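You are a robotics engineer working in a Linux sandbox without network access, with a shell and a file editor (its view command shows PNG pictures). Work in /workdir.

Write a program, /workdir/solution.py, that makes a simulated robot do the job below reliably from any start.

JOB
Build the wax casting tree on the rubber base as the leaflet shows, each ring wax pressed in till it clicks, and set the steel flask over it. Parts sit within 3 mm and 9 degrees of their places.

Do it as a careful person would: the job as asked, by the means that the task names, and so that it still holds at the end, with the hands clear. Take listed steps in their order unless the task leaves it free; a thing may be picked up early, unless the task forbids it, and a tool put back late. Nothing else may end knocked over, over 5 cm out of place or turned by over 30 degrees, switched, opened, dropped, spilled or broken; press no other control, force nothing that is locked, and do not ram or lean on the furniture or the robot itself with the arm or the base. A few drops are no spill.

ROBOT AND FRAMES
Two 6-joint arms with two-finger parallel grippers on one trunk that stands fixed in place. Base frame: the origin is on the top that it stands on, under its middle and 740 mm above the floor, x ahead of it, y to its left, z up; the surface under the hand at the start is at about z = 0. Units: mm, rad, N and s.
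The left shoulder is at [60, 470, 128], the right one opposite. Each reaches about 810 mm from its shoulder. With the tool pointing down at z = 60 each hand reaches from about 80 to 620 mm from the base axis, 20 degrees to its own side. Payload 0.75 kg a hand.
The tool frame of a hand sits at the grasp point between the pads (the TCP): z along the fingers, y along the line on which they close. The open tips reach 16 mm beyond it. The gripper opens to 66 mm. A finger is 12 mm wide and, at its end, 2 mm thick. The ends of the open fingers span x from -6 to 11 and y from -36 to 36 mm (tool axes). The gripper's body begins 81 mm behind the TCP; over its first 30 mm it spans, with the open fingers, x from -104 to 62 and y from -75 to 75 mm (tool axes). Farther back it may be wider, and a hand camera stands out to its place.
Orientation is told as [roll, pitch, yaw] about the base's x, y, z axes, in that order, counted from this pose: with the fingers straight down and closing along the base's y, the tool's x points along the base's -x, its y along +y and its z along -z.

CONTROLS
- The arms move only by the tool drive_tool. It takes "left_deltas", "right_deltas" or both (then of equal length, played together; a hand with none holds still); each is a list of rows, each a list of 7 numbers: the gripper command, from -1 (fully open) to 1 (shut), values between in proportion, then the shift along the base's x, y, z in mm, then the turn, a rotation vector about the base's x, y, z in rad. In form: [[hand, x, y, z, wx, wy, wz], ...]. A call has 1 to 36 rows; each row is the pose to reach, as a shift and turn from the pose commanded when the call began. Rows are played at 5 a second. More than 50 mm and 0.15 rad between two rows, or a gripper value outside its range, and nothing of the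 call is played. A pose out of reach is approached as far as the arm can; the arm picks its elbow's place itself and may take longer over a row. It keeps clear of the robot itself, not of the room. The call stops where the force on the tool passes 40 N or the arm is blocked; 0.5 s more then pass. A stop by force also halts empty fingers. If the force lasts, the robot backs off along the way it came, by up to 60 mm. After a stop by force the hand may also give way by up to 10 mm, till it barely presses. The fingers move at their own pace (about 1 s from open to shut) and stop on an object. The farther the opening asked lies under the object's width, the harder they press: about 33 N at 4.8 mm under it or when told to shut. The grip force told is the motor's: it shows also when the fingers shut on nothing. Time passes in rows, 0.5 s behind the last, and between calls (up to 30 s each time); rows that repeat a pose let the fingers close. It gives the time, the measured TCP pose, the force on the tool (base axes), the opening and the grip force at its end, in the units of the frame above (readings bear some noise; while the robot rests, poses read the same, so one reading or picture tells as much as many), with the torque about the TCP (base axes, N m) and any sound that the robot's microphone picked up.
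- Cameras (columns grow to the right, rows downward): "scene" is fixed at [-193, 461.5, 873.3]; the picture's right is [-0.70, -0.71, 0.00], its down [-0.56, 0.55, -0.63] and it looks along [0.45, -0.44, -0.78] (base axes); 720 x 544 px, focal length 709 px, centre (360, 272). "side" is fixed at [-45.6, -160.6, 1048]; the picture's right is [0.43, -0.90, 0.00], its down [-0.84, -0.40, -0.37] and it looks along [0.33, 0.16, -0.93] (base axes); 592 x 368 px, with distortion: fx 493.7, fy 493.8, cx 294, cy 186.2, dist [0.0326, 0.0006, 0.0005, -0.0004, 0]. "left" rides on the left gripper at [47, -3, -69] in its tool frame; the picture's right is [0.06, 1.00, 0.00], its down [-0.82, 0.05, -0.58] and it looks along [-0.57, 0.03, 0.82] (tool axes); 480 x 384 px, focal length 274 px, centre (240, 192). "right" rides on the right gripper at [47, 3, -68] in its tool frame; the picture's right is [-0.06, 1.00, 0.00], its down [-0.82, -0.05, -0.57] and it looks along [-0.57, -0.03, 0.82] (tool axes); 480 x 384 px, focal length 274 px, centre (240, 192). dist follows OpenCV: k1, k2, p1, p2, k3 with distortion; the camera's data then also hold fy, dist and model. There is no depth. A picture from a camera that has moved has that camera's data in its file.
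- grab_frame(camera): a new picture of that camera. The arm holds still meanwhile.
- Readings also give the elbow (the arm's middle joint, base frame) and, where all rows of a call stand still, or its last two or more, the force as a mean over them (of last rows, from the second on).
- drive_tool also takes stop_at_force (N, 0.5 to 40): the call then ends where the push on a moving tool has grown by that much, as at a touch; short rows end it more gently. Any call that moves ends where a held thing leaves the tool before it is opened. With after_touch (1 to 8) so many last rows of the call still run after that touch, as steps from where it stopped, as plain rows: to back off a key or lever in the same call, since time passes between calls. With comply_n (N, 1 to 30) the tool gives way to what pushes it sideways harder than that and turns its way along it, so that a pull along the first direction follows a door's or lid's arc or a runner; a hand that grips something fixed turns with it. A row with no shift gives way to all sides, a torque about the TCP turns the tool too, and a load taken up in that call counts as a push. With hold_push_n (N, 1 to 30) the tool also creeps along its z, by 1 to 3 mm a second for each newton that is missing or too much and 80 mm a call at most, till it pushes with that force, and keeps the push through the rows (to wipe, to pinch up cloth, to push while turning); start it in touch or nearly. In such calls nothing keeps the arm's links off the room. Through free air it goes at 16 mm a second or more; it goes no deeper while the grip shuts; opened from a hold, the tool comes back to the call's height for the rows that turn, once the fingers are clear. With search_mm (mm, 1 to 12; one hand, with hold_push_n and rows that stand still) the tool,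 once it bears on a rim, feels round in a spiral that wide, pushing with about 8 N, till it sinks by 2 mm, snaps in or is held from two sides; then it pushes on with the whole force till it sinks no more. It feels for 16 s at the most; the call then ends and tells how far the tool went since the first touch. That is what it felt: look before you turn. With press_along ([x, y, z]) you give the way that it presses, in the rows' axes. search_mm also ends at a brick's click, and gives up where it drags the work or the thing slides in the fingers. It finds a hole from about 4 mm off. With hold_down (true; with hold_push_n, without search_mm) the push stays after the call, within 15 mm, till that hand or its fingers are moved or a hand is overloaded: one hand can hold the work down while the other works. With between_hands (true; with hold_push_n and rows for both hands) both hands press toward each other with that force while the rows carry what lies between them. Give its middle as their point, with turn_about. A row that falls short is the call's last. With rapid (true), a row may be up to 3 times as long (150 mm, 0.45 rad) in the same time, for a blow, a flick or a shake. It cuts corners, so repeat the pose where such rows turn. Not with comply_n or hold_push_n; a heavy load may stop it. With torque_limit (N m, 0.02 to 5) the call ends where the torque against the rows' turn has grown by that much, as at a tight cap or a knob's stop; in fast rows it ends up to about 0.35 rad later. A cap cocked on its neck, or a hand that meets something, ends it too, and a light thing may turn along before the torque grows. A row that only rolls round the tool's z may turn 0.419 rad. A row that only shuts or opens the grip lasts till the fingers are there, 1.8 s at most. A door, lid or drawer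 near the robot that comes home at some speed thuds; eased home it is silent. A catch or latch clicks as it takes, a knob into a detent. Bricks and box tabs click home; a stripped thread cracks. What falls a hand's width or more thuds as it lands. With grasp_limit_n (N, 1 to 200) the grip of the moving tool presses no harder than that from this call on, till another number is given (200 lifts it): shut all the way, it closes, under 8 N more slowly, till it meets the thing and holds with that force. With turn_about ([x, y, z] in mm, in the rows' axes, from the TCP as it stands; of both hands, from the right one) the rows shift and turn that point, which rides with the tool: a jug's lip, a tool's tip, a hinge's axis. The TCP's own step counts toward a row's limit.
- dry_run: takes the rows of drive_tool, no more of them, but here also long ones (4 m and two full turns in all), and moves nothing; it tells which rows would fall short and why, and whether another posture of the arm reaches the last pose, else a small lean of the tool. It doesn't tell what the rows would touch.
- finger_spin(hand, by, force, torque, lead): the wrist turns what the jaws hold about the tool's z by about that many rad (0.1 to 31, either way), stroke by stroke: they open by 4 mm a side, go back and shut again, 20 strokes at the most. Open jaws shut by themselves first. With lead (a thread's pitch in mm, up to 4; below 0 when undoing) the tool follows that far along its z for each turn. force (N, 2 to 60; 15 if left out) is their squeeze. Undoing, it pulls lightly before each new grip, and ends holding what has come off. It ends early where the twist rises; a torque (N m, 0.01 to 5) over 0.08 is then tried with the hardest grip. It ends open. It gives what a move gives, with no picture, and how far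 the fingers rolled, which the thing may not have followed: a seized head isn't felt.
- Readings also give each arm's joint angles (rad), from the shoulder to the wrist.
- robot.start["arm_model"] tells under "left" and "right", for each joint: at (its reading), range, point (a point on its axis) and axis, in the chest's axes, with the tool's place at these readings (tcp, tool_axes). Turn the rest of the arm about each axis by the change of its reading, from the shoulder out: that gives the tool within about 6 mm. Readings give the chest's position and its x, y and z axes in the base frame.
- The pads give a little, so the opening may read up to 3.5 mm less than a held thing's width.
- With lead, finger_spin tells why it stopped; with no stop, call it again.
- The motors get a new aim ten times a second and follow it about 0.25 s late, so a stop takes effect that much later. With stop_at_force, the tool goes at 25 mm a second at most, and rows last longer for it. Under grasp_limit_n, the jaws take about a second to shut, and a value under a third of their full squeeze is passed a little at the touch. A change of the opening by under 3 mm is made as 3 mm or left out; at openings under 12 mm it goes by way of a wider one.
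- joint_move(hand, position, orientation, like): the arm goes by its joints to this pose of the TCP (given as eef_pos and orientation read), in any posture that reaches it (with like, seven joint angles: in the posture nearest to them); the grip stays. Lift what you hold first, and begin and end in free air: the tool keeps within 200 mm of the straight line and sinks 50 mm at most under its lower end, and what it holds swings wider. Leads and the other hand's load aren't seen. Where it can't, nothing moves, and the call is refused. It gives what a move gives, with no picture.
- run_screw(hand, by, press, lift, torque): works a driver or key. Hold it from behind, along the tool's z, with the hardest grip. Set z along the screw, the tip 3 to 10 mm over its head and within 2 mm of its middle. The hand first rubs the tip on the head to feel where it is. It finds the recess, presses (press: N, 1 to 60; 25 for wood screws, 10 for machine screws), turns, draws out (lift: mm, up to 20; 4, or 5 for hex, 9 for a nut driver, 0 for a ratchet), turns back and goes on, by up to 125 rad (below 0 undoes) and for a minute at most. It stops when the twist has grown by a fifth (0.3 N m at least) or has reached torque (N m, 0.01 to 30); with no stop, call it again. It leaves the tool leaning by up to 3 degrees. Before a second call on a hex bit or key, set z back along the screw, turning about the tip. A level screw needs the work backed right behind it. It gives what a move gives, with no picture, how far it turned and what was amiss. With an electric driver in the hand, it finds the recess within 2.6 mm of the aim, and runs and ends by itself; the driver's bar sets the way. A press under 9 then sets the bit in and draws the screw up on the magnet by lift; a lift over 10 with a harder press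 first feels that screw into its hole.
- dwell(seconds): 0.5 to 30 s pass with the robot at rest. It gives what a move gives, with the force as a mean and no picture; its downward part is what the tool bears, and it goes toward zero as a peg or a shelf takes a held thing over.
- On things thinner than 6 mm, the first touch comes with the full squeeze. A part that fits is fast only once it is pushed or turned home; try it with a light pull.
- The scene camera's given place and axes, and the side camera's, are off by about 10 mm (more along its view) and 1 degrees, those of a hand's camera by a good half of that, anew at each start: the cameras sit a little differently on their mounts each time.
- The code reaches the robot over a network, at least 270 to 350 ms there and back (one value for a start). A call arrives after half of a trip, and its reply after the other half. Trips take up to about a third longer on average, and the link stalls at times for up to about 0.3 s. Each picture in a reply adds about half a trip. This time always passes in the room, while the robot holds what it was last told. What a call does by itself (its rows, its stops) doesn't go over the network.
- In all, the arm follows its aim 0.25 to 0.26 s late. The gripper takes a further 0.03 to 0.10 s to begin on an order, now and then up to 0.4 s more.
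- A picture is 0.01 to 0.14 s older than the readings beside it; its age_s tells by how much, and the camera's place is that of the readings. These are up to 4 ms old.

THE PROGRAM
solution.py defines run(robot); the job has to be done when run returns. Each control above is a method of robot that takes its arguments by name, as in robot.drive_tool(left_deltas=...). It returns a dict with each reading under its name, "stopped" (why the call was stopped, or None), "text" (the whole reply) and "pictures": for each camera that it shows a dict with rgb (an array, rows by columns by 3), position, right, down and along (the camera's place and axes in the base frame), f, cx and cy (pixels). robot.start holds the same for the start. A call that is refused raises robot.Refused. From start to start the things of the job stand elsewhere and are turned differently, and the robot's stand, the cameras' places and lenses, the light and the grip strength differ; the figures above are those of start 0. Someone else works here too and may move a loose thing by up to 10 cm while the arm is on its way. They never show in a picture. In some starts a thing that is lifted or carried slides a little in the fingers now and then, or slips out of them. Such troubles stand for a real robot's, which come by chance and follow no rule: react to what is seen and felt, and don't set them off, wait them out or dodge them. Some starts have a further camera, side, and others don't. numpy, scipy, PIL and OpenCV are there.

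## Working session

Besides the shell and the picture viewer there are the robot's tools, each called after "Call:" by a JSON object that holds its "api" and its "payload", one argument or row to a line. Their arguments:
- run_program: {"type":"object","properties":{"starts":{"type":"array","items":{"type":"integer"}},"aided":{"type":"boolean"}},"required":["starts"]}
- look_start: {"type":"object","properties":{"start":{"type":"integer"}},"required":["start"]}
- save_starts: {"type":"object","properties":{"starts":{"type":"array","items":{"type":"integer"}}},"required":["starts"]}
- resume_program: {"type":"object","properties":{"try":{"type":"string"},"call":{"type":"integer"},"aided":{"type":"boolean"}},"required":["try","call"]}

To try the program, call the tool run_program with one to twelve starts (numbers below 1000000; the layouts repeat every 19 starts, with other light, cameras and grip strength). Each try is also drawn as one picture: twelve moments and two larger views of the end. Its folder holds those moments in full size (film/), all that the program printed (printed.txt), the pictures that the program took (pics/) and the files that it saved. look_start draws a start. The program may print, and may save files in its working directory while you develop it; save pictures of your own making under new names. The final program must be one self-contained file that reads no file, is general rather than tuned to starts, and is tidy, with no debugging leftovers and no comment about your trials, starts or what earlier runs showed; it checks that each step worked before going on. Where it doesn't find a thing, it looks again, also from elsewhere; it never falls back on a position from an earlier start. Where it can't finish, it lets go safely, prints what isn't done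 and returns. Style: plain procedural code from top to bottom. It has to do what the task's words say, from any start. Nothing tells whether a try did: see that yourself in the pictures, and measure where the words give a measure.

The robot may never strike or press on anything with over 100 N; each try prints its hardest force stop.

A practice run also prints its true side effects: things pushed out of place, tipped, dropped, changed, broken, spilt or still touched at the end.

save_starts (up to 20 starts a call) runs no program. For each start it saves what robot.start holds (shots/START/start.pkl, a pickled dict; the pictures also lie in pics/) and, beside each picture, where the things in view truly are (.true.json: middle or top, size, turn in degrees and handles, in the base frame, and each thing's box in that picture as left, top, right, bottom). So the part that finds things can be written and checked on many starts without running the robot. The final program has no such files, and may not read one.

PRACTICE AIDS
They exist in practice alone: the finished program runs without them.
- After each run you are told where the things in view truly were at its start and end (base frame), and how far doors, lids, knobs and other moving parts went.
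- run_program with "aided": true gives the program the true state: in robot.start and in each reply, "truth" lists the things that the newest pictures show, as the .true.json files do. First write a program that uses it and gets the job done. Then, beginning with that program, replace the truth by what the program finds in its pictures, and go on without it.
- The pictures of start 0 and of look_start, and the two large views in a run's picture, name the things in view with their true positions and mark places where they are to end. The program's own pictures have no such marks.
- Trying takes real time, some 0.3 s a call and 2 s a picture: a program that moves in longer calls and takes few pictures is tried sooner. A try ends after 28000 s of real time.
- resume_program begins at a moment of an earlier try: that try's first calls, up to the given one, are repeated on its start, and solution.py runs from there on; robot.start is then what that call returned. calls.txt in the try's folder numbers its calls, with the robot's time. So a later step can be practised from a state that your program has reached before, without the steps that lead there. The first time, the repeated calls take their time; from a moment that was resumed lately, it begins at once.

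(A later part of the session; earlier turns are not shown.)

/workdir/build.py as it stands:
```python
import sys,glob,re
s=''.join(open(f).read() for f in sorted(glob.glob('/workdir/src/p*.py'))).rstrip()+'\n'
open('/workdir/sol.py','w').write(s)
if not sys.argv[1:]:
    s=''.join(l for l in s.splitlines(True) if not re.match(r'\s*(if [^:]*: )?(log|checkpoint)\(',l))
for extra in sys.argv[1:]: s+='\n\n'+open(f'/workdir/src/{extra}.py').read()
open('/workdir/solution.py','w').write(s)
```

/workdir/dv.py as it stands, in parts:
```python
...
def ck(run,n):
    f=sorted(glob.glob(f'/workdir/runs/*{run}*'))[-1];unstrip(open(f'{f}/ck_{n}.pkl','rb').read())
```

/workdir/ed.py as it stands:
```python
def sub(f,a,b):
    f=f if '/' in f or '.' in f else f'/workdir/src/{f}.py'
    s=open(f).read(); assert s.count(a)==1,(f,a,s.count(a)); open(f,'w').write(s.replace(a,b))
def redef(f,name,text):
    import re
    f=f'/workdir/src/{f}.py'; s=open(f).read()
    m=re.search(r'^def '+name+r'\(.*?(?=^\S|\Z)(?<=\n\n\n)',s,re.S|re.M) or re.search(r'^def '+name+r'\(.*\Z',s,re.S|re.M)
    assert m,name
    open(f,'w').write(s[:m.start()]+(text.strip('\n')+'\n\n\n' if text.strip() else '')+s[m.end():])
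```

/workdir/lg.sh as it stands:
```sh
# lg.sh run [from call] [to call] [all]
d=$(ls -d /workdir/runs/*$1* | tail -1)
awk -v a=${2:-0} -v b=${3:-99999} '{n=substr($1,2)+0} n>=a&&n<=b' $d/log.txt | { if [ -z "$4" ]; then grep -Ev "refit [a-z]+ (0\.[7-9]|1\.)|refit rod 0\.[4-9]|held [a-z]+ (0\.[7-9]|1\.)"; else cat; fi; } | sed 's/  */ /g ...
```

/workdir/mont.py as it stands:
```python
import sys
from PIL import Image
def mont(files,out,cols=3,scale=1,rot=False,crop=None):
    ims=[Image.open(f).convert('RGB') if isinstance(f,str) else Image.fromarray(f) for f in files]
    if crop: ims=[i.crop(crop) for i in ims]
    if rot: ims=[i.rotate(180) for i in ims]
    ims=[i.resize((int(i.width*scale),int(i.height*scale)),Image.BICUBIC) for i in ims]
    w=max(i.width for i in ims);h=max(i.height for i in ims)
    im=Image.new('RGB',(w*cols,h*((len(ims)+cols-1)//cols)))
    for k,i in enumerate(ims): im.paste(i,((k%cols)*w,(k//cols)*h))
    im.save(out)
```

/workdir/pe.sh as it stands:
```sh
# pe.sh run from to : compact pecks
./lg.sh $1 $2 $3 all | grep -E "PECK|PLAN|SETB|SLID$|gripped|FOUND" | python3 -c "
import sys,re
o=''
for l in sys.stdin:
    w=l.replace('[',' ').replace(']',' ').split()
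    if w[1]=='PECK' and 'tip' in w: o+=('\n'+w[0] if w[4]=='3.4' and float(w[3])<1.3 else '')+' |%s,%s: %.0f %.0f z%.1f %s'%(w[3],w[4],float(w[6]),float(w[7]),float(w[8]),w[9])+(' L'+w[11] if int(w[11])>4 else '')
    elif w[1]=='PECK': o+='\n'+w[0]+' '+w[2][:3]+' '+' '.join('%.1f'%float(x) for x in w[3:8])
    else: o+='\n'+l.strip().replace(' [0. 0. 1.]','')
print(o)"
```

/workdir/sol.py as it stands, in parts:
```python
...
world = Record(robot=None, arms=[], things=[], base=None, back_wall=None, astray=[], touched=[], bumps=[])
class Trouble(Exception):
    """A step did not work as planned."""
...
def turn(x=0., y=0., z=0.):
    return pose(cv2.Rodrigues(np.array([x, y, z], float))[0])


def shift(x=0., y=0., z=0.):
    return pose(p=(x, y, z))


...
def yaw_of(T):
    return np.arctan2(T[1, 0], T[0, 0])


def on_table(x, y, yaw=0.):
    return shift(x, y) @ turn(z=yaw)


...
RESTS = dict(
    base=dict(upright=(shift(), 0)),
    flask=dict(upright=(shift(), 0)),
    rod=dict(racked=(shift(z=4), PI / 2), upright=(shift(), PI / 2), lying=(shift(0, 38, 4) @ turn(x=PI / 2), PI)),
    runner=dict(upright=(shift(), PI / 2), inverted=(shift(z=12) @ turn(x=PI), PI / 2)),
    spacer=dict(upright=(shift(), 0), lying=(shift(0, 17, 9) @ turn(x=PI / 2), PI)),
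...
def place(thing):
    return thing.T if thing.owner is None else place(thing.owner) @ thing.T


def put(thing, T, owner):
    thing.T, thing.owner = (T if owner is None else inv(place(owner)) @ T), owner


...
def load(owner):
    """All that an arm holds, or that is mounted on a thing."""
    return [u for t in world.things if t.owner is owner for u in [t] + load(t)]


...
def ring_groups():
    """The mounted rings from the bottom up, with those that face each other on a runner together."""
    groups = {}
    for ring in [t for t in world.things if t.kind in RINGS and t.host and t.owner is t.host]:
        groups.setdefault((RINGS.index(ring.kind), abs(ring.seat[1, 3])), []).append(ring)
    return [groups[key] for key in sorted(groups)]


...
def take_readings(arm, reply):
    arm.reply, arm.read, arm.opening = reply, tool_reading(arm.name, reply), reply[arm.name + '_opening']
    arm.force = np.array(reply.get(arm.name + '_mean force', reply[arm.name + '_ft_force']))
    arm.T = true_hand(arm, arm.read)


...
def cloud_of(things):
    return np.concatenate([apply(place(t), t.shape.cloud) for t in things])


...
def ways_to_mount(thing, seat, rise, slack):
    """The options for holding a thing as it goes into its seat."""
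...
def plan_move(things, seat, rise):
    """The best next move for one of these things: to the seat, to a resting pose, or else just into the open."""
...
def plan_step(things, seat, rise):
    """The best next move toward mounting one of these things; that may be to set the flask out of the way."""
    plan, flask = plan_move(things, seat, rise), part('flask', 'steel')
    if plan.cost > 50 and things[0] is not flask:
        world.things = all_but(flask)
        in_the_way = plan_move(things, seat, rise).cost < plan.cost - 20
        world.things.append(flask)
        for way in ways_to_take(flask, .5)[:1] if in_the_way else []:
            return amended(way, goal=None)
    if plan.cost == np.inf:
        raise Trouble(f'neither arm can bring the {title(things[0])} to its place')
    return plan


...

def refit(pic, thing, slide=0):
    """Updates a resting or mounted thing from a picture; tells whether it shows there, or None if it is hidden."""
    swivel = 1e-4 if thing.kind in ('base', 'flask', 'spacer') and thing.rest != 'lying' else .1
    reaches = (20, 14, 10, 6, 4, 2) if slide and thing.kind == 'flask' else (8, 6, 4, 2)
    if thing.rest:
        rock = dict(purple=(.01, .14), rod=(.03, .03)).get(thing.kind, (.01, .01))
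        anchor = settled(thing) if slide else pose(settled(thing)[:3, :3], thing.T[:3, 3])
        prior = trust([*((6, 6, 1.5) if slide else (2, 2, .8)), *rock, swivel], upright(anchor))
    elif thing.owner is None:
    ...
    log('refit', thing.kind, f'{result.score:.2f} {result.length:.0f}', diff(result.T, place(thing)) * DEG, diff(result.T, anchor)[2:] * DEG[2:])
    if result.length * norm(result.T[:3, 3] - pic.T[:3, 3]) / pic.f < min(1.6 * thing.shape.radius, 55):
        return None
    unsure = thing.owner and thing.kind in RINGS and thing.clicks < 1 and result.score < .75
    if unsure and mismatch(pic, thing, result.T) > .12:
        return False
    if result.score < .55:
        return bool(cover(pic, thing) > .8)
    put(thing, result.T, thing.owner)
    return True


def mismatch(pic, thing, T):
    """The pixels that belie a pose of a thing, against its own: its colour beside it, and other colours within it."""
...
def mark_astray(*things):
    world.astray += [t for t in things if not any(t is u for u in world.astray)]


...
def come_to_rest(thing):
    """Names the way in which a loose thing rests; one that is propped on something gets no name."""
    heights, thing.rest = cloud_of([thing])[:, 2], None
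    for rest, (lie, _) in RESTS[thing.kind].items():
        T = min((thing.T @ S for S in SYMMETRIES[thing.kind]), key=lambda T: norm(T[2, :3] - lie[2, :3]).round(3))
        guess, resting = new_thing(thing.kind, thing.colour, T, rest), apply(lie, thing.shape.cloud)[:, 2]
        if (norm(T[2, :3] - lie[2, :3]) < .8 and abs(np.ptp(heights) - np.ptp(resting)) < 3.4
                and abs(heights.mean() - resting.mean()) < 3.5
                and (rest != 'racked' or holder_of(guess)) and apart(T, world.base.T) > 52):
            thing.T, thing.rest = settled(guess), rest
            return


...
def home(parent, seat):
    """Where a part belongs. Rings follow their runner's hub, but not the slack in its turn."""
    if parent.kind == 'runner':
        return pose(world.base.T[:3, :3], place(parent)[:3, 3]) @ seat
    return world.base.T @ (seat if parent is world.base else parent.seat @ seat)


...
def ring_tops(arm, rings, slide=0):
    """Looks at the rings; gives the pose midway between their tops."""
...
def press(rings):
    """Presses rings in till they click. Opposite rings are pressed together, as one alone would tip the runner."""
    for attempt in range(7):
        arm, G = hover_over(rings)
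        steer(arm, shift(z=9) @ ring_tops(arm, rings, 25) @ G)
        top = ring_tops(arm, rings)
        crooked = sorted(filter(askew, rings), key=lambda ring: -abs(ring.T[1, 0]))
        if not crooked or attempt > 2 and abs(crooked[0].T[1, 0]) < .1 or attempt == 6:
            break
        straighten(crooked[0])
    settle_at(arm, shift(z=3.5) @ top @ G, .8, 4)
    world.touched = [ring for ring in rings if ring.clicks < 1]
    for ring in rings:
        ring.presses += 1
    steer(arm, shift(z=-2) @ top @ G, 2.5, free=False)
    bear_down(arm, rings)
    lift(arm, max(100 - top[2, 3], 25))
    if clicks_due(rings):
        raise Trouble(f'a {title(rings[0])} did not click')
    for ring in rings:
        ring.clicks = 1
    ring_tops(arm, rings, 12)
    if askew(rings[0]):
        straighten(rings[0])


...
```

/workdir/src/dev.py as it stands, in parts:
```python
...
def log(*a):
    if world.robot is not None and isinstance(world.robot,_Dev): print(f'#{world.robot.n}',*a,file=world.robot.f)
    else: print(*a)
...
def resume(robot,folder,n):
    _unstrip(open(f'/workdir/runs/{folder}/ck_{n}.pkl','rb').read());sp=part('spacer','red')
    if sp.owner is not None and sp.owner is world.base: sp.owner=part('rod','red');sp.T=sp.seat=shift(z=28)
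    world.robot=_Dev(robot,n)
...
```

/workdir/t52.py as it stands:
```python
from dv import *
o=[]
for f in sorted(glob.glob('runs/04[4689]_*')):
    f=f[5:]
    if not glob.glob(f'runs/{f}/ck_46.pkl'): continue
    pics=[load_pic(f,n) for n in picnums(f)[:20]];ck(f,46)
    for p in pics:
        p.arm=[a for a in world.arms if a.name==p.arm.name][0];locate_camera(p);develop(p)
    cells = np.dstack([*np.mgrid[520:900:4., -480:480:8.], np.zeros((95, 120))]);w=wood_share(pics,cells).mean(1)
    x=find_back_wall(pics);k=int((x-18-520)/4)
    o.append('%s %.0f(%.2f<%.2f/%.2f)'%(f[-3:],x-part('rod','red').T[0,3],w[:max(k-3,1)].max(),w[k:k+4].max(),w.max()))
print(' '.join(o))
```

```bash
cd /workdir; cat /tmp/bash_jobs.1000/b4f1d4f7bec1/stdout; kill -- -$(cat /tmp/bash_jobs.1000/b4f1d4f7bec1/pid) 2>/dev/null
cat > t68.py <<'EOF'
from dv import *
import dv
dv.log=lambda *a:0
for k in range(4):
  ck('058_start195',240)
  base=world.base
  base.T=shift(344,20,base.T[2,3])@turn(z=yaw_of(base.T)-np.radians(12))
  rings=[t for t in world.things if t.kind=='blue']
  ring=rings[k];seat=home(ring.owner,ring.seat)
  ring.owner=None;ring.rest='lying';ring.T=on_table(64,-4,1)@RESTS['blue']['lying'][0]
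  ms=[ways_to_mount(ring,seat,35,s) for s in (0,.5,1)]
  print(ring.seat[:2,3],seat[:2,3],[len(m) for m in ms],[(w.arm.name[0],w.grasp.width,round(w.cost),round((RESTS['blue']['lying'][0]@w.grasp.T)[2,2],1)) for w in ms[2][:5]],flush=True)
  print('   plan',plan_move([ring],seat,35).cost,flush=True)
EOF
timeout 550 ./py t68.py | sed 's/np.float64//g'; awk '{t=$2-p; p=$2; if (t>12) printf "%s:%s(+%d) ", $1,$2,t}' runs/057_start195/calls.txt
```

```text
(62, -4) 0/175/254:90 0/229/312:81 0/247/350:83 0/212/296:86 0/158/236:90 2/168/231:74 8/199/263:71 2/161/229:75
(75, 0) 3/283/384:76 8/315/404:63 8/367/480:68 6/306/395:62 3/269/365:78 13/273/360:71 14/281/370:68 11/285/379:71
(42, 47) 2/97/158:79 0/130/207:90 0/167/262:84 2/171/270:62 0/149/215:87 0/88/149:91 4/122/195:74 8/139/202:71
(0, -68) 0/85/160:87 0/78/140:79 0/64/126:91 2/62/116:77 2/58/102:77 0/54/103:77 0/67/127:91 0/72/128:88
(-35, -60) 0/47/106:87 0/42/89:91 0/24/61:95 2/32/68:75 1/35/72:75 0/26/58:95 0/41/82:91 0/47/103:88
[27.5  0. ] [365.63  37.01] [18, 94, 112] [('l', 7.2, 5, (-0.0)), ('l', 7.2, 5, (0.0)), ('l', 7.2, 9, (-0.0)), ('l', 7.2, 9, (0.0)), ('l', 7.2, 9, (-0.0))]
   plan 66.14433076052646
[ 0.  27.5] [326.98  41.41] [38, 152, 156] [('l', 21.3, 4, (0.2)), ('l', 21.3, 4, (-0.2)), ('l', 21.3, 6, (0.0)), ('l', 21.3, 6, (-0.0)), ('l', 7.2, 6, (-0.0))]
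   plan 64.37951815287511
[  0.  -27.5] [361.23  -1.63] [42, 156, 162] [('r', 21.3, 6, (-0.2)), ('r', 21.3, 6, (0.2)), ('r', 21.3, 6, (0.5)), ('r', 21.3, 6, (-0.5)), ('l', 7.2, 6, (-0.0))]
   plan 29.646237223306294
[-27.5   0. ] [322.59   2.77] [20, 130, 140] [('l', 7.2, 6, (-0.0)), ('l', 7.2, 6, (0.0)), ('r', 7.2, 8, (-0.0)), ('r', 7.2, 8, (0.0)), ('l', 7.2, 9, (-0.0))]
   plan 49.157148473122604
47:106.3(+34) 364:770.9(+33) 643:1329.0(+15) 
```

```bash
cd /workdir && awk '{t=$2-p; p=$2; c=substr($4,1,1); if ($1%20==0) printf "\n%d@%d ",$1,$2; printf "%s",c; if (t>5) printf "%d",t}' runs/057_start195/calls.txt | tail -28
```

```text
120@241 gddddgdgddgddgdgdgdd
140@276 ddgd7gdgddgdgddgddgdg
160@310 ddgddgdgdgddddgd5gdgd
180@347 dgdgdgdgddgdddgddgdd5
200@378 gdgdgddddgd6gdgddgddg
220@413 dddgdgdgdgdgddgdddgd
240@440 gddgdddgd9gd7gd5gd7gdgd9d
260@504 gd9d6gddgddgddddddgdgd
280@549 ddddd8d5d5gdgdgddddgd7gd
300@599 gdddgdgdgddgdddgdgdg
320@627 dgddgdddggdddgd5gd9gdg
340@679 d6gd6gd7gdgd6gdgd6gdgdgdg
360@732 dgdgd33dgdgdgddddddgd6g
380@800 ddddd6dgd9dgdgdgddddgd6
400@849 gddddd10dgdgdgdddddgd7g
420@896 dgddddgdgdgdgddgdddd
440@923 gddgdddgdgdgddgddgdd
460@952 gd7dgddgdgddgdddddgdg
480@993 ddddgdgddgddgdgdgddd
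500@1033 ddgdgdgdddddgddgdgdg
520@1070 dddddgdgdgdddddgddgd
540@1107 gdgdddddgdgdgdddddgd
560@1141 gdddddddddddgddgdgdg
580@1179 dddddgdgdgdddddgdddg
600@1216 d7gd6gdgd7gd9dgdgdgd8gdgd
620@1271 gdgdgdgdgdgdgdgdgdgd
640@1309 gdgd15dgd9gd9ddgdgd9dgd8dg
660@1381 dgd9dgd8
```

```bash
cd /workdir
sed -n 634,644p runs/057_start195/calls.txt | tr '\n' ';'; cat > solution.py <<'EOF'
import numpy as np, cv2
def run(robot):
    r=robot.dwell(seconds=.5)
    for h in ('left','right'):
        print(h,r[h+'_eef_pos'],r[h+'_orientation'])
        s=robot.grab_frame(camera=h)['pictures'][h]
        p,a=np.array(s['position']),np.array(s['along'])
        print('looks at',p-a*p[2]/a[2]);cv2.imwrite(h+'_view.png',s['rgb'][...,::-1])
EOF
```

```text
634 1297.4 s grab_frame;635 1300.7 s drive_tool;636 1301.0 s grab_frame;637 1305.7 s drive_tool;638 1306.0 s grab_frame;639 1309.1 s drive_tool;640 1309.4 s grab_frame;641 1313.3 s drive_tool;642 1313.6 s grab_frame;643 1329.0 s drive_tool;644 1331.9 s drive_tool;
```

Call:
{"api": "resume_program", "payload": {
  "try": "057_start195",
  "call": 642,
  "aided": true
}}

```text
start 195: the program ran to its end; ended at 1316 s after 3 calls; force stops 0; side effects: none; picture: runs/059_start195/film.png
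truly, at the start (base frame, mm): rubber sprue base middle [332.0, 8.0, 11.0], turned -40.0 degrees; red sprue rod middle [360.0, 120.0, 42.0], turned -90.0 degrees; orange wax runner middle [386.0, 211.0, 6.0], turned -75.0 degrees; red wax spacer middle [148.0, 9.0, 17.0], turned 3.0 degrees; yellow wax runner middle [430.0, 431.0, 6.0], turned -60.0 degrees; steel casting flask middle [341.0, -218.0, 60.0], turned 92.0 degrees; blue ring wax middle [270.0, 310.0, 25.0], turned 0.0 degrees; blue ring wax middle [270.0, 270.0, 25.0], turned 0.0 degrees; blue ring wax middle [270.0, 230.0, 25.0], turned 0.0 degrees; blue ring wax middle [270.0, 190.0, 25.0], turned 0.0 degrees; green ring wax middle [350.0, -387.0, 4.0], turned 22.0 degrees; green ring wax middle [458.0, -106.0, 4.0], turned 68.0 degrees; green ring wax middle [467.0, -221.0, 4.0], turned 59.0 degrees; green ring wax middle [527.0, -267.0, 4.0], turned 118.0 degrees; purple ring wax middle [301.0, -428.0, 5.0], turned 177.0 degrees; casting leaflet middle [604.0, 32.0, 133.0], turned -92.0 degrees
truly, at the end (base frame, mm): rubber sprue base middle [344.0, 20.0, 11.0], turned -53.0 degrees; red sprue rod middle [344.0, 20.0, 44.0], turned -49.0 degrees; orange wax runner middle [344.0, 20.0, 28.0], turned 46.0 degrees; red wax spacer middle [148.0, 9.0, 17.0], turned 2.0 degrees; yellow wax runner middle [430.0, 431.0, 6.0], turned -60.0 degrees; steel casting flask middle [341.0, -218.0, 60.0], turned 92.0 degrees; blue ring wax middle [64.0, -4.0, 4.0], turned -74.0 degrees; blue ring wax middle [363.0, 1.0, 44.0], turned -111.0 degrees; blue ring wax middle [324.0, 0.0, 43.0], turned 50.0 degrees; blue ring wax middle [363.0, 39.0, 43.0], turned -135.0 degrees; green ring wax middle [350.0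, -387.0, 4.0], turned 22.0 degrees; green ring wax middle [458.0, -106.0, 4.0], turned 68.0 degrees; green ring wax middle [467.0, -221.0, 4.0], turned 59.0 degrees; green ring wax middle [527.0, -267.0, 4.0], turned 118.0 degrees; purple ring wax middle [301.0, -428.0, 5.0], turned 177.0 degrees
left [21.7, 84.5, 145.8] [-0.004, -0.719, -1.047]
looks at [ 336.06062003 -420.69359028    0.        ]
right [346.8, -454.5, 259.6] [0.014, -0.009, 0.016]
looks at [ 532.36653563 -459.01611794    0.        ]
```

```bash
cd /workdir && cp final_056.py solution.py; ls runs/059_start195 runs/059_start195/pics | head -30; ls runs/059_start195/pics | wc -l
```

```text
runs/059_start195:
calls.txt
film
film.png
left_view.png
pics
printed.txt
right_view.png
solution.py

runs/059_start195/pics:
698_left.json
698_left.png
700_left.json
700_left.png
701_right.json
701_right.png
6
```

View /workdir/runs/059_start195/left_view.png

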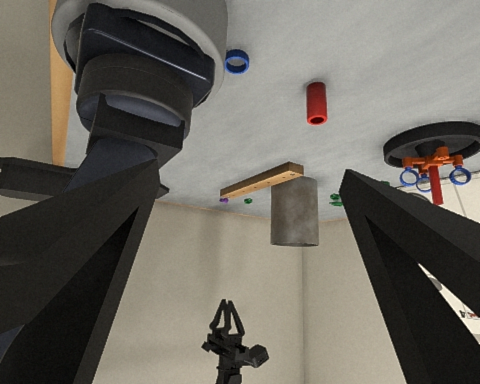

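```bash
cd /workdir
cat t52.py 2>/dev/null | head -3
```

```text
from dv import *
o=[]
for f in sorted(glob.glob('runs/04[4689]_*')):
```

```bash
cd /workdir && cat > src/resume.py <<'EOF'

_run=run
def new_arm(name,start): return [a for a in world.arms if a.name==name][0]
class _Stop(Exception): pass
_mount=mount
def mount(kind,*a):
    if kind=='spacer': raise _Stop
    _mount(kind,*a)
def run(robot):
    resume(robot,'058_start195',240);world.robot.n=642
    r=robot.dwell(seconds=.5)
    for arm in world.arms:
        take_readings(arm,r);arm.aim,arm.aim_known,arm.grip=arm.read,False,1-arm.opening/33
    world.base.T=shift(12,13,0)@world.base.T
    for ring in ring_groups()[0]: ring.clicks=1
    lost=[t for t in ring_groups()[1] if t.seat[1,3]>0][0]
    put(lost,place(lost),None);mark_astray(lost)
    try: _run(world.robot)
    except _Stop: pass
EOF
python3 build.py dev resume
```

```text
(no output)
```

Call:
{"api": "resume_program", "payload": {
  "try": "057_start195",
  "call": 642
}}

```text
start 195: the program ran to its end; ended at 1830 s after 244 calls; force stops 0; side effects: none; picture: runs/060_start195/film.png
truly, at the start (base frame, mm): rubber sprue base middle [332.0, 8.0, 11.0], turned -40.0 degrees; red sprue rod middle [360.0, 120.0, 42.0], turned -90.0 degrees; orange wax runner middle [386.0, 211.0, 6.0], turned -75.0 degrees; red wax spacer middle [148.0, 9.0, 17.0], turned 3.0 degrees; yellow wax runner middle [430.0, 431.0, 6.0], turned -60.0 degrees; steel casting flask middle [341.0, -218.0, 60.0], turned 92.0 degrees; blue ring wax middle [270.0, 310.0, 25.0], turned 0.0 degrees; blue ring wax middle [270.0, 270.0, 25.0], turned 0.0 degrees; blue ring wax middle [270.0, 230.0, 25.0], turned 0.0 degrees; blue ring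 wax middle [270.0, 190.0, 25.0], turned 0.0 degrees; green ring wax middle [350.0, -387.0, 4.0], turned 22.0 degrees; green ring wax middle [458.0, -106.0, 4.0], turned 68.0 degrees; green ring wax middle [467.0, -221.0, 4.0], turned 59.0 degrees; green ring wax middle [527.0, -267.0, 4.0], turned 118.0 degrees; purple ring wax middle [301.0, -428.0, 5.0], turned 177.0 degrees; casting leaflet middle [604.0, 32.0, 133.0], turned -92.0 degrees
truly, at the end (base frame, mm): rubber sprue base middle [346.0, 22.0, 11.0], turned -52.0 degrees; red sprue rod middle [346.0, 23.0, 44.0], turned -49.0 degrees; orange wax runner middle [346.0, 22.0, 28.0], turned 45.0 degrees; red wax spacer middle [148.0, 9.0, 17.0], turned 2.0 degrees; yellow wax runner middle [430.0, 431.0, 6.0], turned -60.0 degrees; steel casting flask middle [341.0, -218.0, 60.0], turned 92.0 degrees; blue ring wax middle [326.0, 42.0, 43.0], turned -130.0 degrees; blue ring wax middle [365.0, 3.0, 43.0], turned -130.0 degrees; blue ring wax middle [326.0, 3.0, 43.0], turned 50.0 degrees; blue ring wax middle [365.0, 42.0, 43.0], turned -135.0 degrees; green ring wax middle [350.0, -387.0, 4.0], turned 22.0 degrees; green ring wax middle [458.0, -106.0, 4.0], turned 68.0 degrees; green ring wax middle [467.0, -221.0, 4.0], turned 59.0 degrees; green ring wax middle [527.0, -267.0, 4.0], turned 118.0 degrees; purple ring wax middle [301.0, -428.0, 5.0], turned 177.0 degrees; casting leaflet middle [604.0, 32.0, 133.0], turned -92.0 degrees
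```

```bash
cd /workdir && cp final_056.py solution.py; ./lg.sh 060_start195 0 9999 all | grep -E "make_out|FOUND|PLAN|SETB|gripped|STRAIGHTEN|ASKEW" | cut -c1-140 | head -50
```

```text
#683 make_out blue [68.04 -5.7 1.99] 0.80 [0.8 0.8 0.8 0.8 0.72 0.69 0.68 0.62] [68.21 -5.47 0.93] [-0. -1. -0.01]
#683 FOUND blue lying False [68.19 -5.48 4. ] [0. 1. 0.]
#683 PLAN blue left 67 lying [120. 160. 4.] 21.3 [0.13 -0.95 -0.3 ] [0. 0. 1.]
#695 gripped blue 19.8 4.6 [0.14 -0.35 0.52 0.13 0.03 -0.02]
#704 PLAN blue left 42 None [322.1 35.24 46.95] 21.3 [-0. -0.81 -0.58] [0. 0. 1.]
#713 gripped blue 21.5 4.0 [0.52 0.66 0.81 0.05 0.38 0.23]
#747 ASKEW? blue [-4.89 -4.39 0.19 0.63 1.01 6.81] 20.922084210824757
#747 ASKEW? blue [5.08 5.34 0.14 -0.05 0.12 -1. ] 13.11639134980014
#761 gripped blue 21.3 8.8 [1.19 -1.71 1.96 0.44 0.2 -0.18]
#763 STRAIGHTEN [4.05 3.81 0. 0. -0. -5.58]
#765 STRAIGHTEN [0.51 0.73 0. 0. -0. -0.88]
#767 STRAIGHTEN [0.2 0.36 0. 0. 0. 0.35]
#775 ASKEW? blue [-0.86 -1.21 0.42 0.42 -0.34 -0.98] 3.3674068320022967
#775 ASKEW? blue [1.29 2.17 -0.06 0.23 -0.37 9.3 ] 13.647359754183654
#788 gripped blue 21.3 8.7 [-0.33 0.45 0.21 -0.03 -0.08 0.06]
#790 STRAIGHTEN [-1.49 -1.31 0. 0. -0. -10.15]
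#792 STRAIGHTEN [-1.14 -0.27 0. 0. -0. -0.69]
#794 STRAIGHTEN [-0.75 0.03 0. 0. -0. 0.09]
#801 ASKEW? blue [-1.15 -1.32 0.33 -0.16 0.56 -0.43] 4.0601312544796775
#801 ASKEW? blue [1.14 2.03 -0.11 -0.3 -0.44 -2.37] 2.1218760070205223
#812 gripped blue 21.5 6.4 [0.53 -0.04 -1.02 0.04 -0.04 0.1 ]
#814 STRAIGHTEN [1.35 1.94 0. 0. -0. 2.75]
#816 STRAIGHTEN [-0.08 0.83 0. 0. -0. -0.34]
#824 ASKEW? blue [-1.4 -1.43 0.36 0.28 -0.41 2.18] 7.1328847467032
#824 ASKEW? blue [1.51 2.5 -0. -0.47 -0.67 -1.35] 3.599318724670469
#837 gripped blue 21.5 6.8 [0.55 0.2 0.51 0.07 -0.03 0.03]
#839 STRAIGHTEN [0.77 3.21 0. -0. -0. 0.81]
#841 STRAIGHTEN [-1.57 0.51 0. -0. -0. -0.05]
#843 STRAIGHTEN [-1.05 0.21 0. -0. -0. -0.01]
#852 ASKEW? blue [-1.36 -1.49 0.52 0.52 0.99 -0.12] 4.625393968481219
#852 ASKEW? blue [1.55 2.28 -0.1 0.33 -0.41 -1.22] 3.529413142616831
#864 ASKEW? blue [-1.67 -1.89 0.3 0.09 0.07 -0.37] 4.85258483428523
#876 gripped blue 21.5 7.3 [0.04 0.69 -0.23 0.16 0.04 0.14]
#878 STRAIGHTEN [1.37 1.37 0. 0. 0. -0.78]
#880 STRAIGHTEN [1.17 1.19 0. 0. 0. -0.46]
#882 STRAIGHTEN [1.22 1.27 0. 0. 0. -0.35]
```

```bash
cd /workdir
cat > t69.py <<'EOF'
from dv import *
import dv
dv.log=lambda *a:0
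ck('058_start195',240)
ring=[t for t in world.things if t.kind=='blue'][1];seat=home(ring.owner,ring.seat);ring.owner=None
ring.T=shift(z=-3.9)@on_table(68,-5,np.pi)@RESTS['blue']['lying'][0];come_to_rest(ring)
t0=time.time();print('sunk ring: rest',ring.rest,'plan',plan_move([ring],seat,35).cost,round(time.time()-t0),'s',flush=True)
if sys.argv[1:]: sys.exit()
for run in sorted(glob.glob('runs/05[18]_*')):
    ys={'orange':[0],'yellow':[0]}
    for f in glob.glob(run+'/v/*.pkl'):
        w=pickle.loads(pickle.load(open(f,'rb'))[3])
        for t in w['things']:
            if t.kind=='runner' and t.owner is not None and t.owner is w['base']: ys[t.colour].append(np.degrees(yaw_of(t.T)))
    print(run[-3:],*['%.0f..%.0f'%(min(v),max(v)) for v in ys.values()],end=' | ')
EOF
timeout 560 ./py t69.py
```

```text
sunk ring: rest None plan inf 5 s
160 -6..6 -1..4 | 166 -3..3 -3..2 | 168 -3..2 -5..2 | 169 -3..5 -1..2 | 170 -1..6 -0..2 | 172 -1..4 -3..0 | 173 -6..4 -3..1 | 174 -2..3 -1..2 | 175 -0..3 -2..3 | 176 -8..2 -6..2 | 195 -3..1 -1..3 | 205 -1..2 -3..2 | 206 -3..3 -1..2 | 207 -1..6 -2..3 | 208 -2..6 -2..1 | 209 -1..2 -2..3 | 210 -3..2 -1..3 | 211 -3..3 -2..3 | 212 -3..3 -3..1 | 214 -2..3 -4..3 | 
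```

```bash
cd /workdir && python3 - <<'EOF'
from ed import *
sub('p7','''    heights, thing.rest = cloud_of([thing])[:, 2], None
''','''    thing.T = shift(z=-cloud_of([thing])[:, 2].min(initial=0)) @ thing.T  # nothing lies lower than the table
    heights, thing.rest = cloud_of([thing])[:, 2], None
''')
sub('p7','''def refit(pic, thing, slide=0):''','''def follow_turn(thing, play):
    """A runner that stands turned by more than its play tells that the round base has been turned."""
    yaw = yaw_of(thing.T)
    if thing.kind == 'runner' and thing.owner is world.base and abs(yaw) > play:
        log('FOLLOW', np.degrees(yaw))
        world.base.T, thing.T = world.base.T @ turn(z=yaw), turn(z=-yaw) @ thing.T


def refit(pic, thing, slide=0):''')
sub('p7','''    put(thing, result.T, thing.owner)
    return True
''','''    put(thing, result.T, thing.owner)
    if result.score > .75:
        follow_turn(thing, .15)
    return True
''')
sub('p8','''        top = ring_tops(arm, rings)
        crooked =''','''        top = ring_tops(arm, rings)
        if attempt > 1:
            follow_turn(rings[0].owner, .06)
        crooked =''')
sub('p6','''    if plan.cost == np.inf:
        raise Trouble(f'neither arm can bring''','''    if plan.cost == np.inf:
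        mark_astray(things[0])  # a new look may show it otherwise
        raise Trouble(f'neither arm can bring''')
EOF
python3 build.py dev resume; ./py t69.py x
echo == 212; ./pe.sh 058_start212 0 150 | cut -c1-130 | head -16; echo == 214; ./pe.sh 058_start214 540 720 | grep -v "^#[0-9]* |" | cut -c1-130 | head -16
```

```text
sunk ring: rest lying plan 77.94071677846371 14 s
== 212

#48 PLAN rod left 6 None [142.53 -81.1 6.19] 8.0 [0. 0. -1.]
#65 gripped rod 9.5 27.8 [-0.26 0.86 1.73 0.01 -0.28 0.08]
#65 SETBACK the fingers did not close on the red rod
#77 PLAN rod left 6 None [142.47 -81.28 5.23] 8.0 [-0. 0. -1.]
#98 gripped rod 9.8 28.1 [-0.68 -0.45 1.98 0.33 0.16 -0.08]
#98 SETBACK the fingers did not close on the red rod
#110 PLAN rod left 6 None [142.59 -81.33 5.3 ] 8.0 [-0. -0. -1.]
#114 SETBACK the red rod does not show where it was
#128 FOUND rod racked False [255.38 121.24 4. ]
#131 PLAN rod left 5 None [142.96 -80.58 5.89] 8.0 [0. 0. -1.]
#141 gripped rod 7.0 28.3 [0.31 0.49 -1.5 -0.08 0.21 0.05]
== 214

#552 gripped green 21.3 7.3 [-0.11 -0.55 -2.03 0.14 0.07 0.21]
#573 gripped green 7.3 20.8 [1.34 -1.12 -4.34 0.31 0.1 0.16]
#573 SETBACK the fingers did not close on the green ring
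#592 gripped green 9.7 4.1 [-0.13 -0.36 -2.02 0.19 -0.03 0.22]
#633 gripped green 21.4 4.4 [-0.99 1.7 0.47 -0.16 0.02 0.18]
#655 gripped green 21.4 4.8 [-1.22 -0.54 -1.09 0.18 0.1 0.16]
#672 SETBACK a green ring did not click
#694 PLAN purple right 22 lying [140. -120. 5.4] 21.3 [-0. -1. -0.]
#706 gripped purple 21.2 5.8 [-0.44 0.25 -1.05 0.02 0. -0.11]
#715 PLAN purple left 17 None [330.95 7.89 95.36] 21.3 [-0. -0.81 -0.58]
```

Call:
{"api": "resume_program", "payload": {
  "try": "057_start195",
  "call": 642
}}

```text
start 195: the program ran to its end; ended at 1690 s after 162 calls; force stops 0; side effects: none; picture: runs/061_start195/film.png
truly, at the start (base frame, mm): rubber sprue base middle [332.0, 8.0, 11.0], turned -40.0 degrees; red sprue rod middle [360.0, 120.0, 42.0], turned -90.0 degrees; orange wax runner middle [386.0, 211.0, 6.0], turned -75.0 degrees; red wax spacer middle [148.0, 9.0, 17.0], turned 3.0 degrees; yellow wax runner middle [430.0, 431.0, 6.0], turned -60.0 degrees; steel casting flask middle [341.0, -218.0, 60.0], turned 92.0 degrees; blue ring wax middle [270.0, 310.0, 25.0], turned 0.0 degrees; blue ring wax middle [270.0, 270.0, 25.0], turned 0.0 degrees; blue ring wax middle [270.0, 230.0, 25.0], turned 0.0 degrees; blue ring wax middle [270.0, 190.0, 25.0], turned 0.0 degrees; green ring wax middle [350.0, -387.0, 4.0], turned 22.0 degrees; green ring wax middle [458.0, -106.0, 4.0], turned 68.0 degrees; green ring wax middle [467.0, -221.0, 4.0], turned 59.0 degrees; green ring wax middle [527.0, -267.0, 4.0], turned 118.0 degrees; purple ring wax middle [301.0, -428.0, 5.0], turned 177.0 degrees; casting leaflet middle [604.0, 32.0, 133.0], turned -92.0 degrees
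truly, at the end (base frame, mm): rubber sprue base middle [346.0, 18.0, 11.0], turned -51.0 degrees; red sprue rod middle [346.0, 17.0, 44.0], turned -47.0 degrees; orange wax runner middle [346.0, 17.0, 28.0], turned 48.0 degrees; red wax spacer middle [148.0, 9.0, 17.0], turned 2.0 degrees; yellow wax runner middle [430.0, 431.0, 6.0], turned -60.0 degrees; steel casting flask middle [341.0, -218.0, 60.0], turned 92.0 degrees; blue ring wax middle [326.0, 36.0, 43.0], turned -129.0 degrees; blue ring wax middle [366.0, -1.0, 43.0], turned -132.0 degrees; blue ring wax middle [327.0, -3.0, 43.0], turned 52.0 degrees; blue ring wax middle [364.0, 38.0, 43.0], turned -133.0 degrees; green ring wax middle [350.0, -387.0, 4.0], turned 22.0 degrees; green ring wax middle [458.0, -106.0, 4.0], turned 68.0 degrees; green ring wax middle [467.0, -221.0, 4.0], turned 59.0 degrees; green ring wax middle [527.0, -267.0, 4.0], turned 118.0 degrees; purple ring wax middle [301.0, -428.0, 5.0], turned 177.0 degrees; casting leaflet middle [604.0, 32.0, 133.0], turned -92.0 degrees
```

```bash
cd /workdir && cp final_056.py solution.py; ./lg.sh 061_start195 0 9999 all | grep -E "FOUND|PLAN|SETB|FOLLOW|ASKEW" | cut -c1-110 | head -30
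```

```text
#683 FOUND blue lying False [68.15 -5.47 4. ] [0. 1. 0.]
#683 PLAN blue left 67 lying [120. 160. 4.] 21.3 [0.13 -0.95 -0.3 ] [0. 0. 1.]
#703 PLAN blue left 42 None [322.19 35.12 46.94] 21.3 [-0. -0.81 -0.58] [0. 0. 1.]
#736 ASKEW? blue [-1.76 -1.61 0.5 0.23 0.71 14.96] 20.84509456943536
#736 ASKEW? blue [1.66 2.44 -0.09 -0.98 0.19 21.29] 27.176097826076855
#761 ASKEW? blue [-1.48 -1.43 0.49 0.18 0.7 16.08] 20.28196122287981
#761 ASKEW? blue [1.02 1.95 -0.08 -0. -0.12 -1.5 ] 2.69183832945248
#790 ASKEW? blue [-0.38 -0.67 0.38 0.63 -0.2 -1.44] 1.5012844044277573
#790 ASKEW? blue [0.59 1.48 -0. 0.16 -0.38 0.18] 3.12099251430244
#803 ASKEW? blue [-1.12 -1.26 0.39 0.22 -0.56 -2.42] 1.0469991449514242
```

```bash
cd /workdir && ls && wc -l solution.py src/*
```

```text
__pycache__
a1.py
a2.py
a3.py
build.py
dv.py
e.py
e50.py
e51.py
e52.py
e53.py
e54.py
e55.py
e56.py
e57.py
e58.py
ed.py
final_056.py
k1.py
k2.py
last.py
lay.py
lg.sh
lib0.py
ls_truth.py
mont.py
pe.sh
pics
pk.py
pl.py
pla.sh
plot.py
py
res.py
rp.sh
runs
sh2.py
sheet.py
shots
show.py
shw.py
sol.py
solution.py
src
src_040
src_042
src_043
src_044
src_046
src_048
src_049b
src_050
src_051
src_056
src_ctx2
start0
t1.py
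t10.py
t11.py
t12.py
t13.py
t14.py
t15.py
t16.py
t17.py
t18.py
t19.py
t2.py
t20.py
t21.py
t22.py
t23.py
t24.py
t25.py
t26.py
t27.py
t28.py
t29.py
t3.py
t30.py
t31.py
t32.py
t33.py
t34.py
t35.py
t36.py
t37.py
t4.py
t40.py
t41.py
t42.py
t43.py
t44.py
t45.py
t46.py
t47.py
t48.py
t49.py
t5.py
t50.py
t51.py
t52.py
t53.py
t54.py
t55.py
t56.py
t57.py
t58.py
t59.py
t6.py
t60.py
t61.py
t62.py
t63.py
t64.py
t65.py
t66.py
t67.py
t68.py
t69.py
t7.py
t8.py
t9.py
u1.py
u2.py
u3.py
u4.py
vis0.py
z.py
  2305 solution.py
     8 src/blue.py
    53 src/dev.py
    26 src/drop.py
    24 src/e1.py
    26 src/e2.py
    19 src/e3.py
    19 src/e4.py
     3 src/full.py
   280 src/p1.py
   250 src/p2.py
   189 src/p3.py
   249 src/p4.py
   153 src/p5.py
   277 src/p6.py
   406 src/p7.py
   540 src/p8.py
    19 src/resume.py
    12 src/surv.py
  4858 total
```

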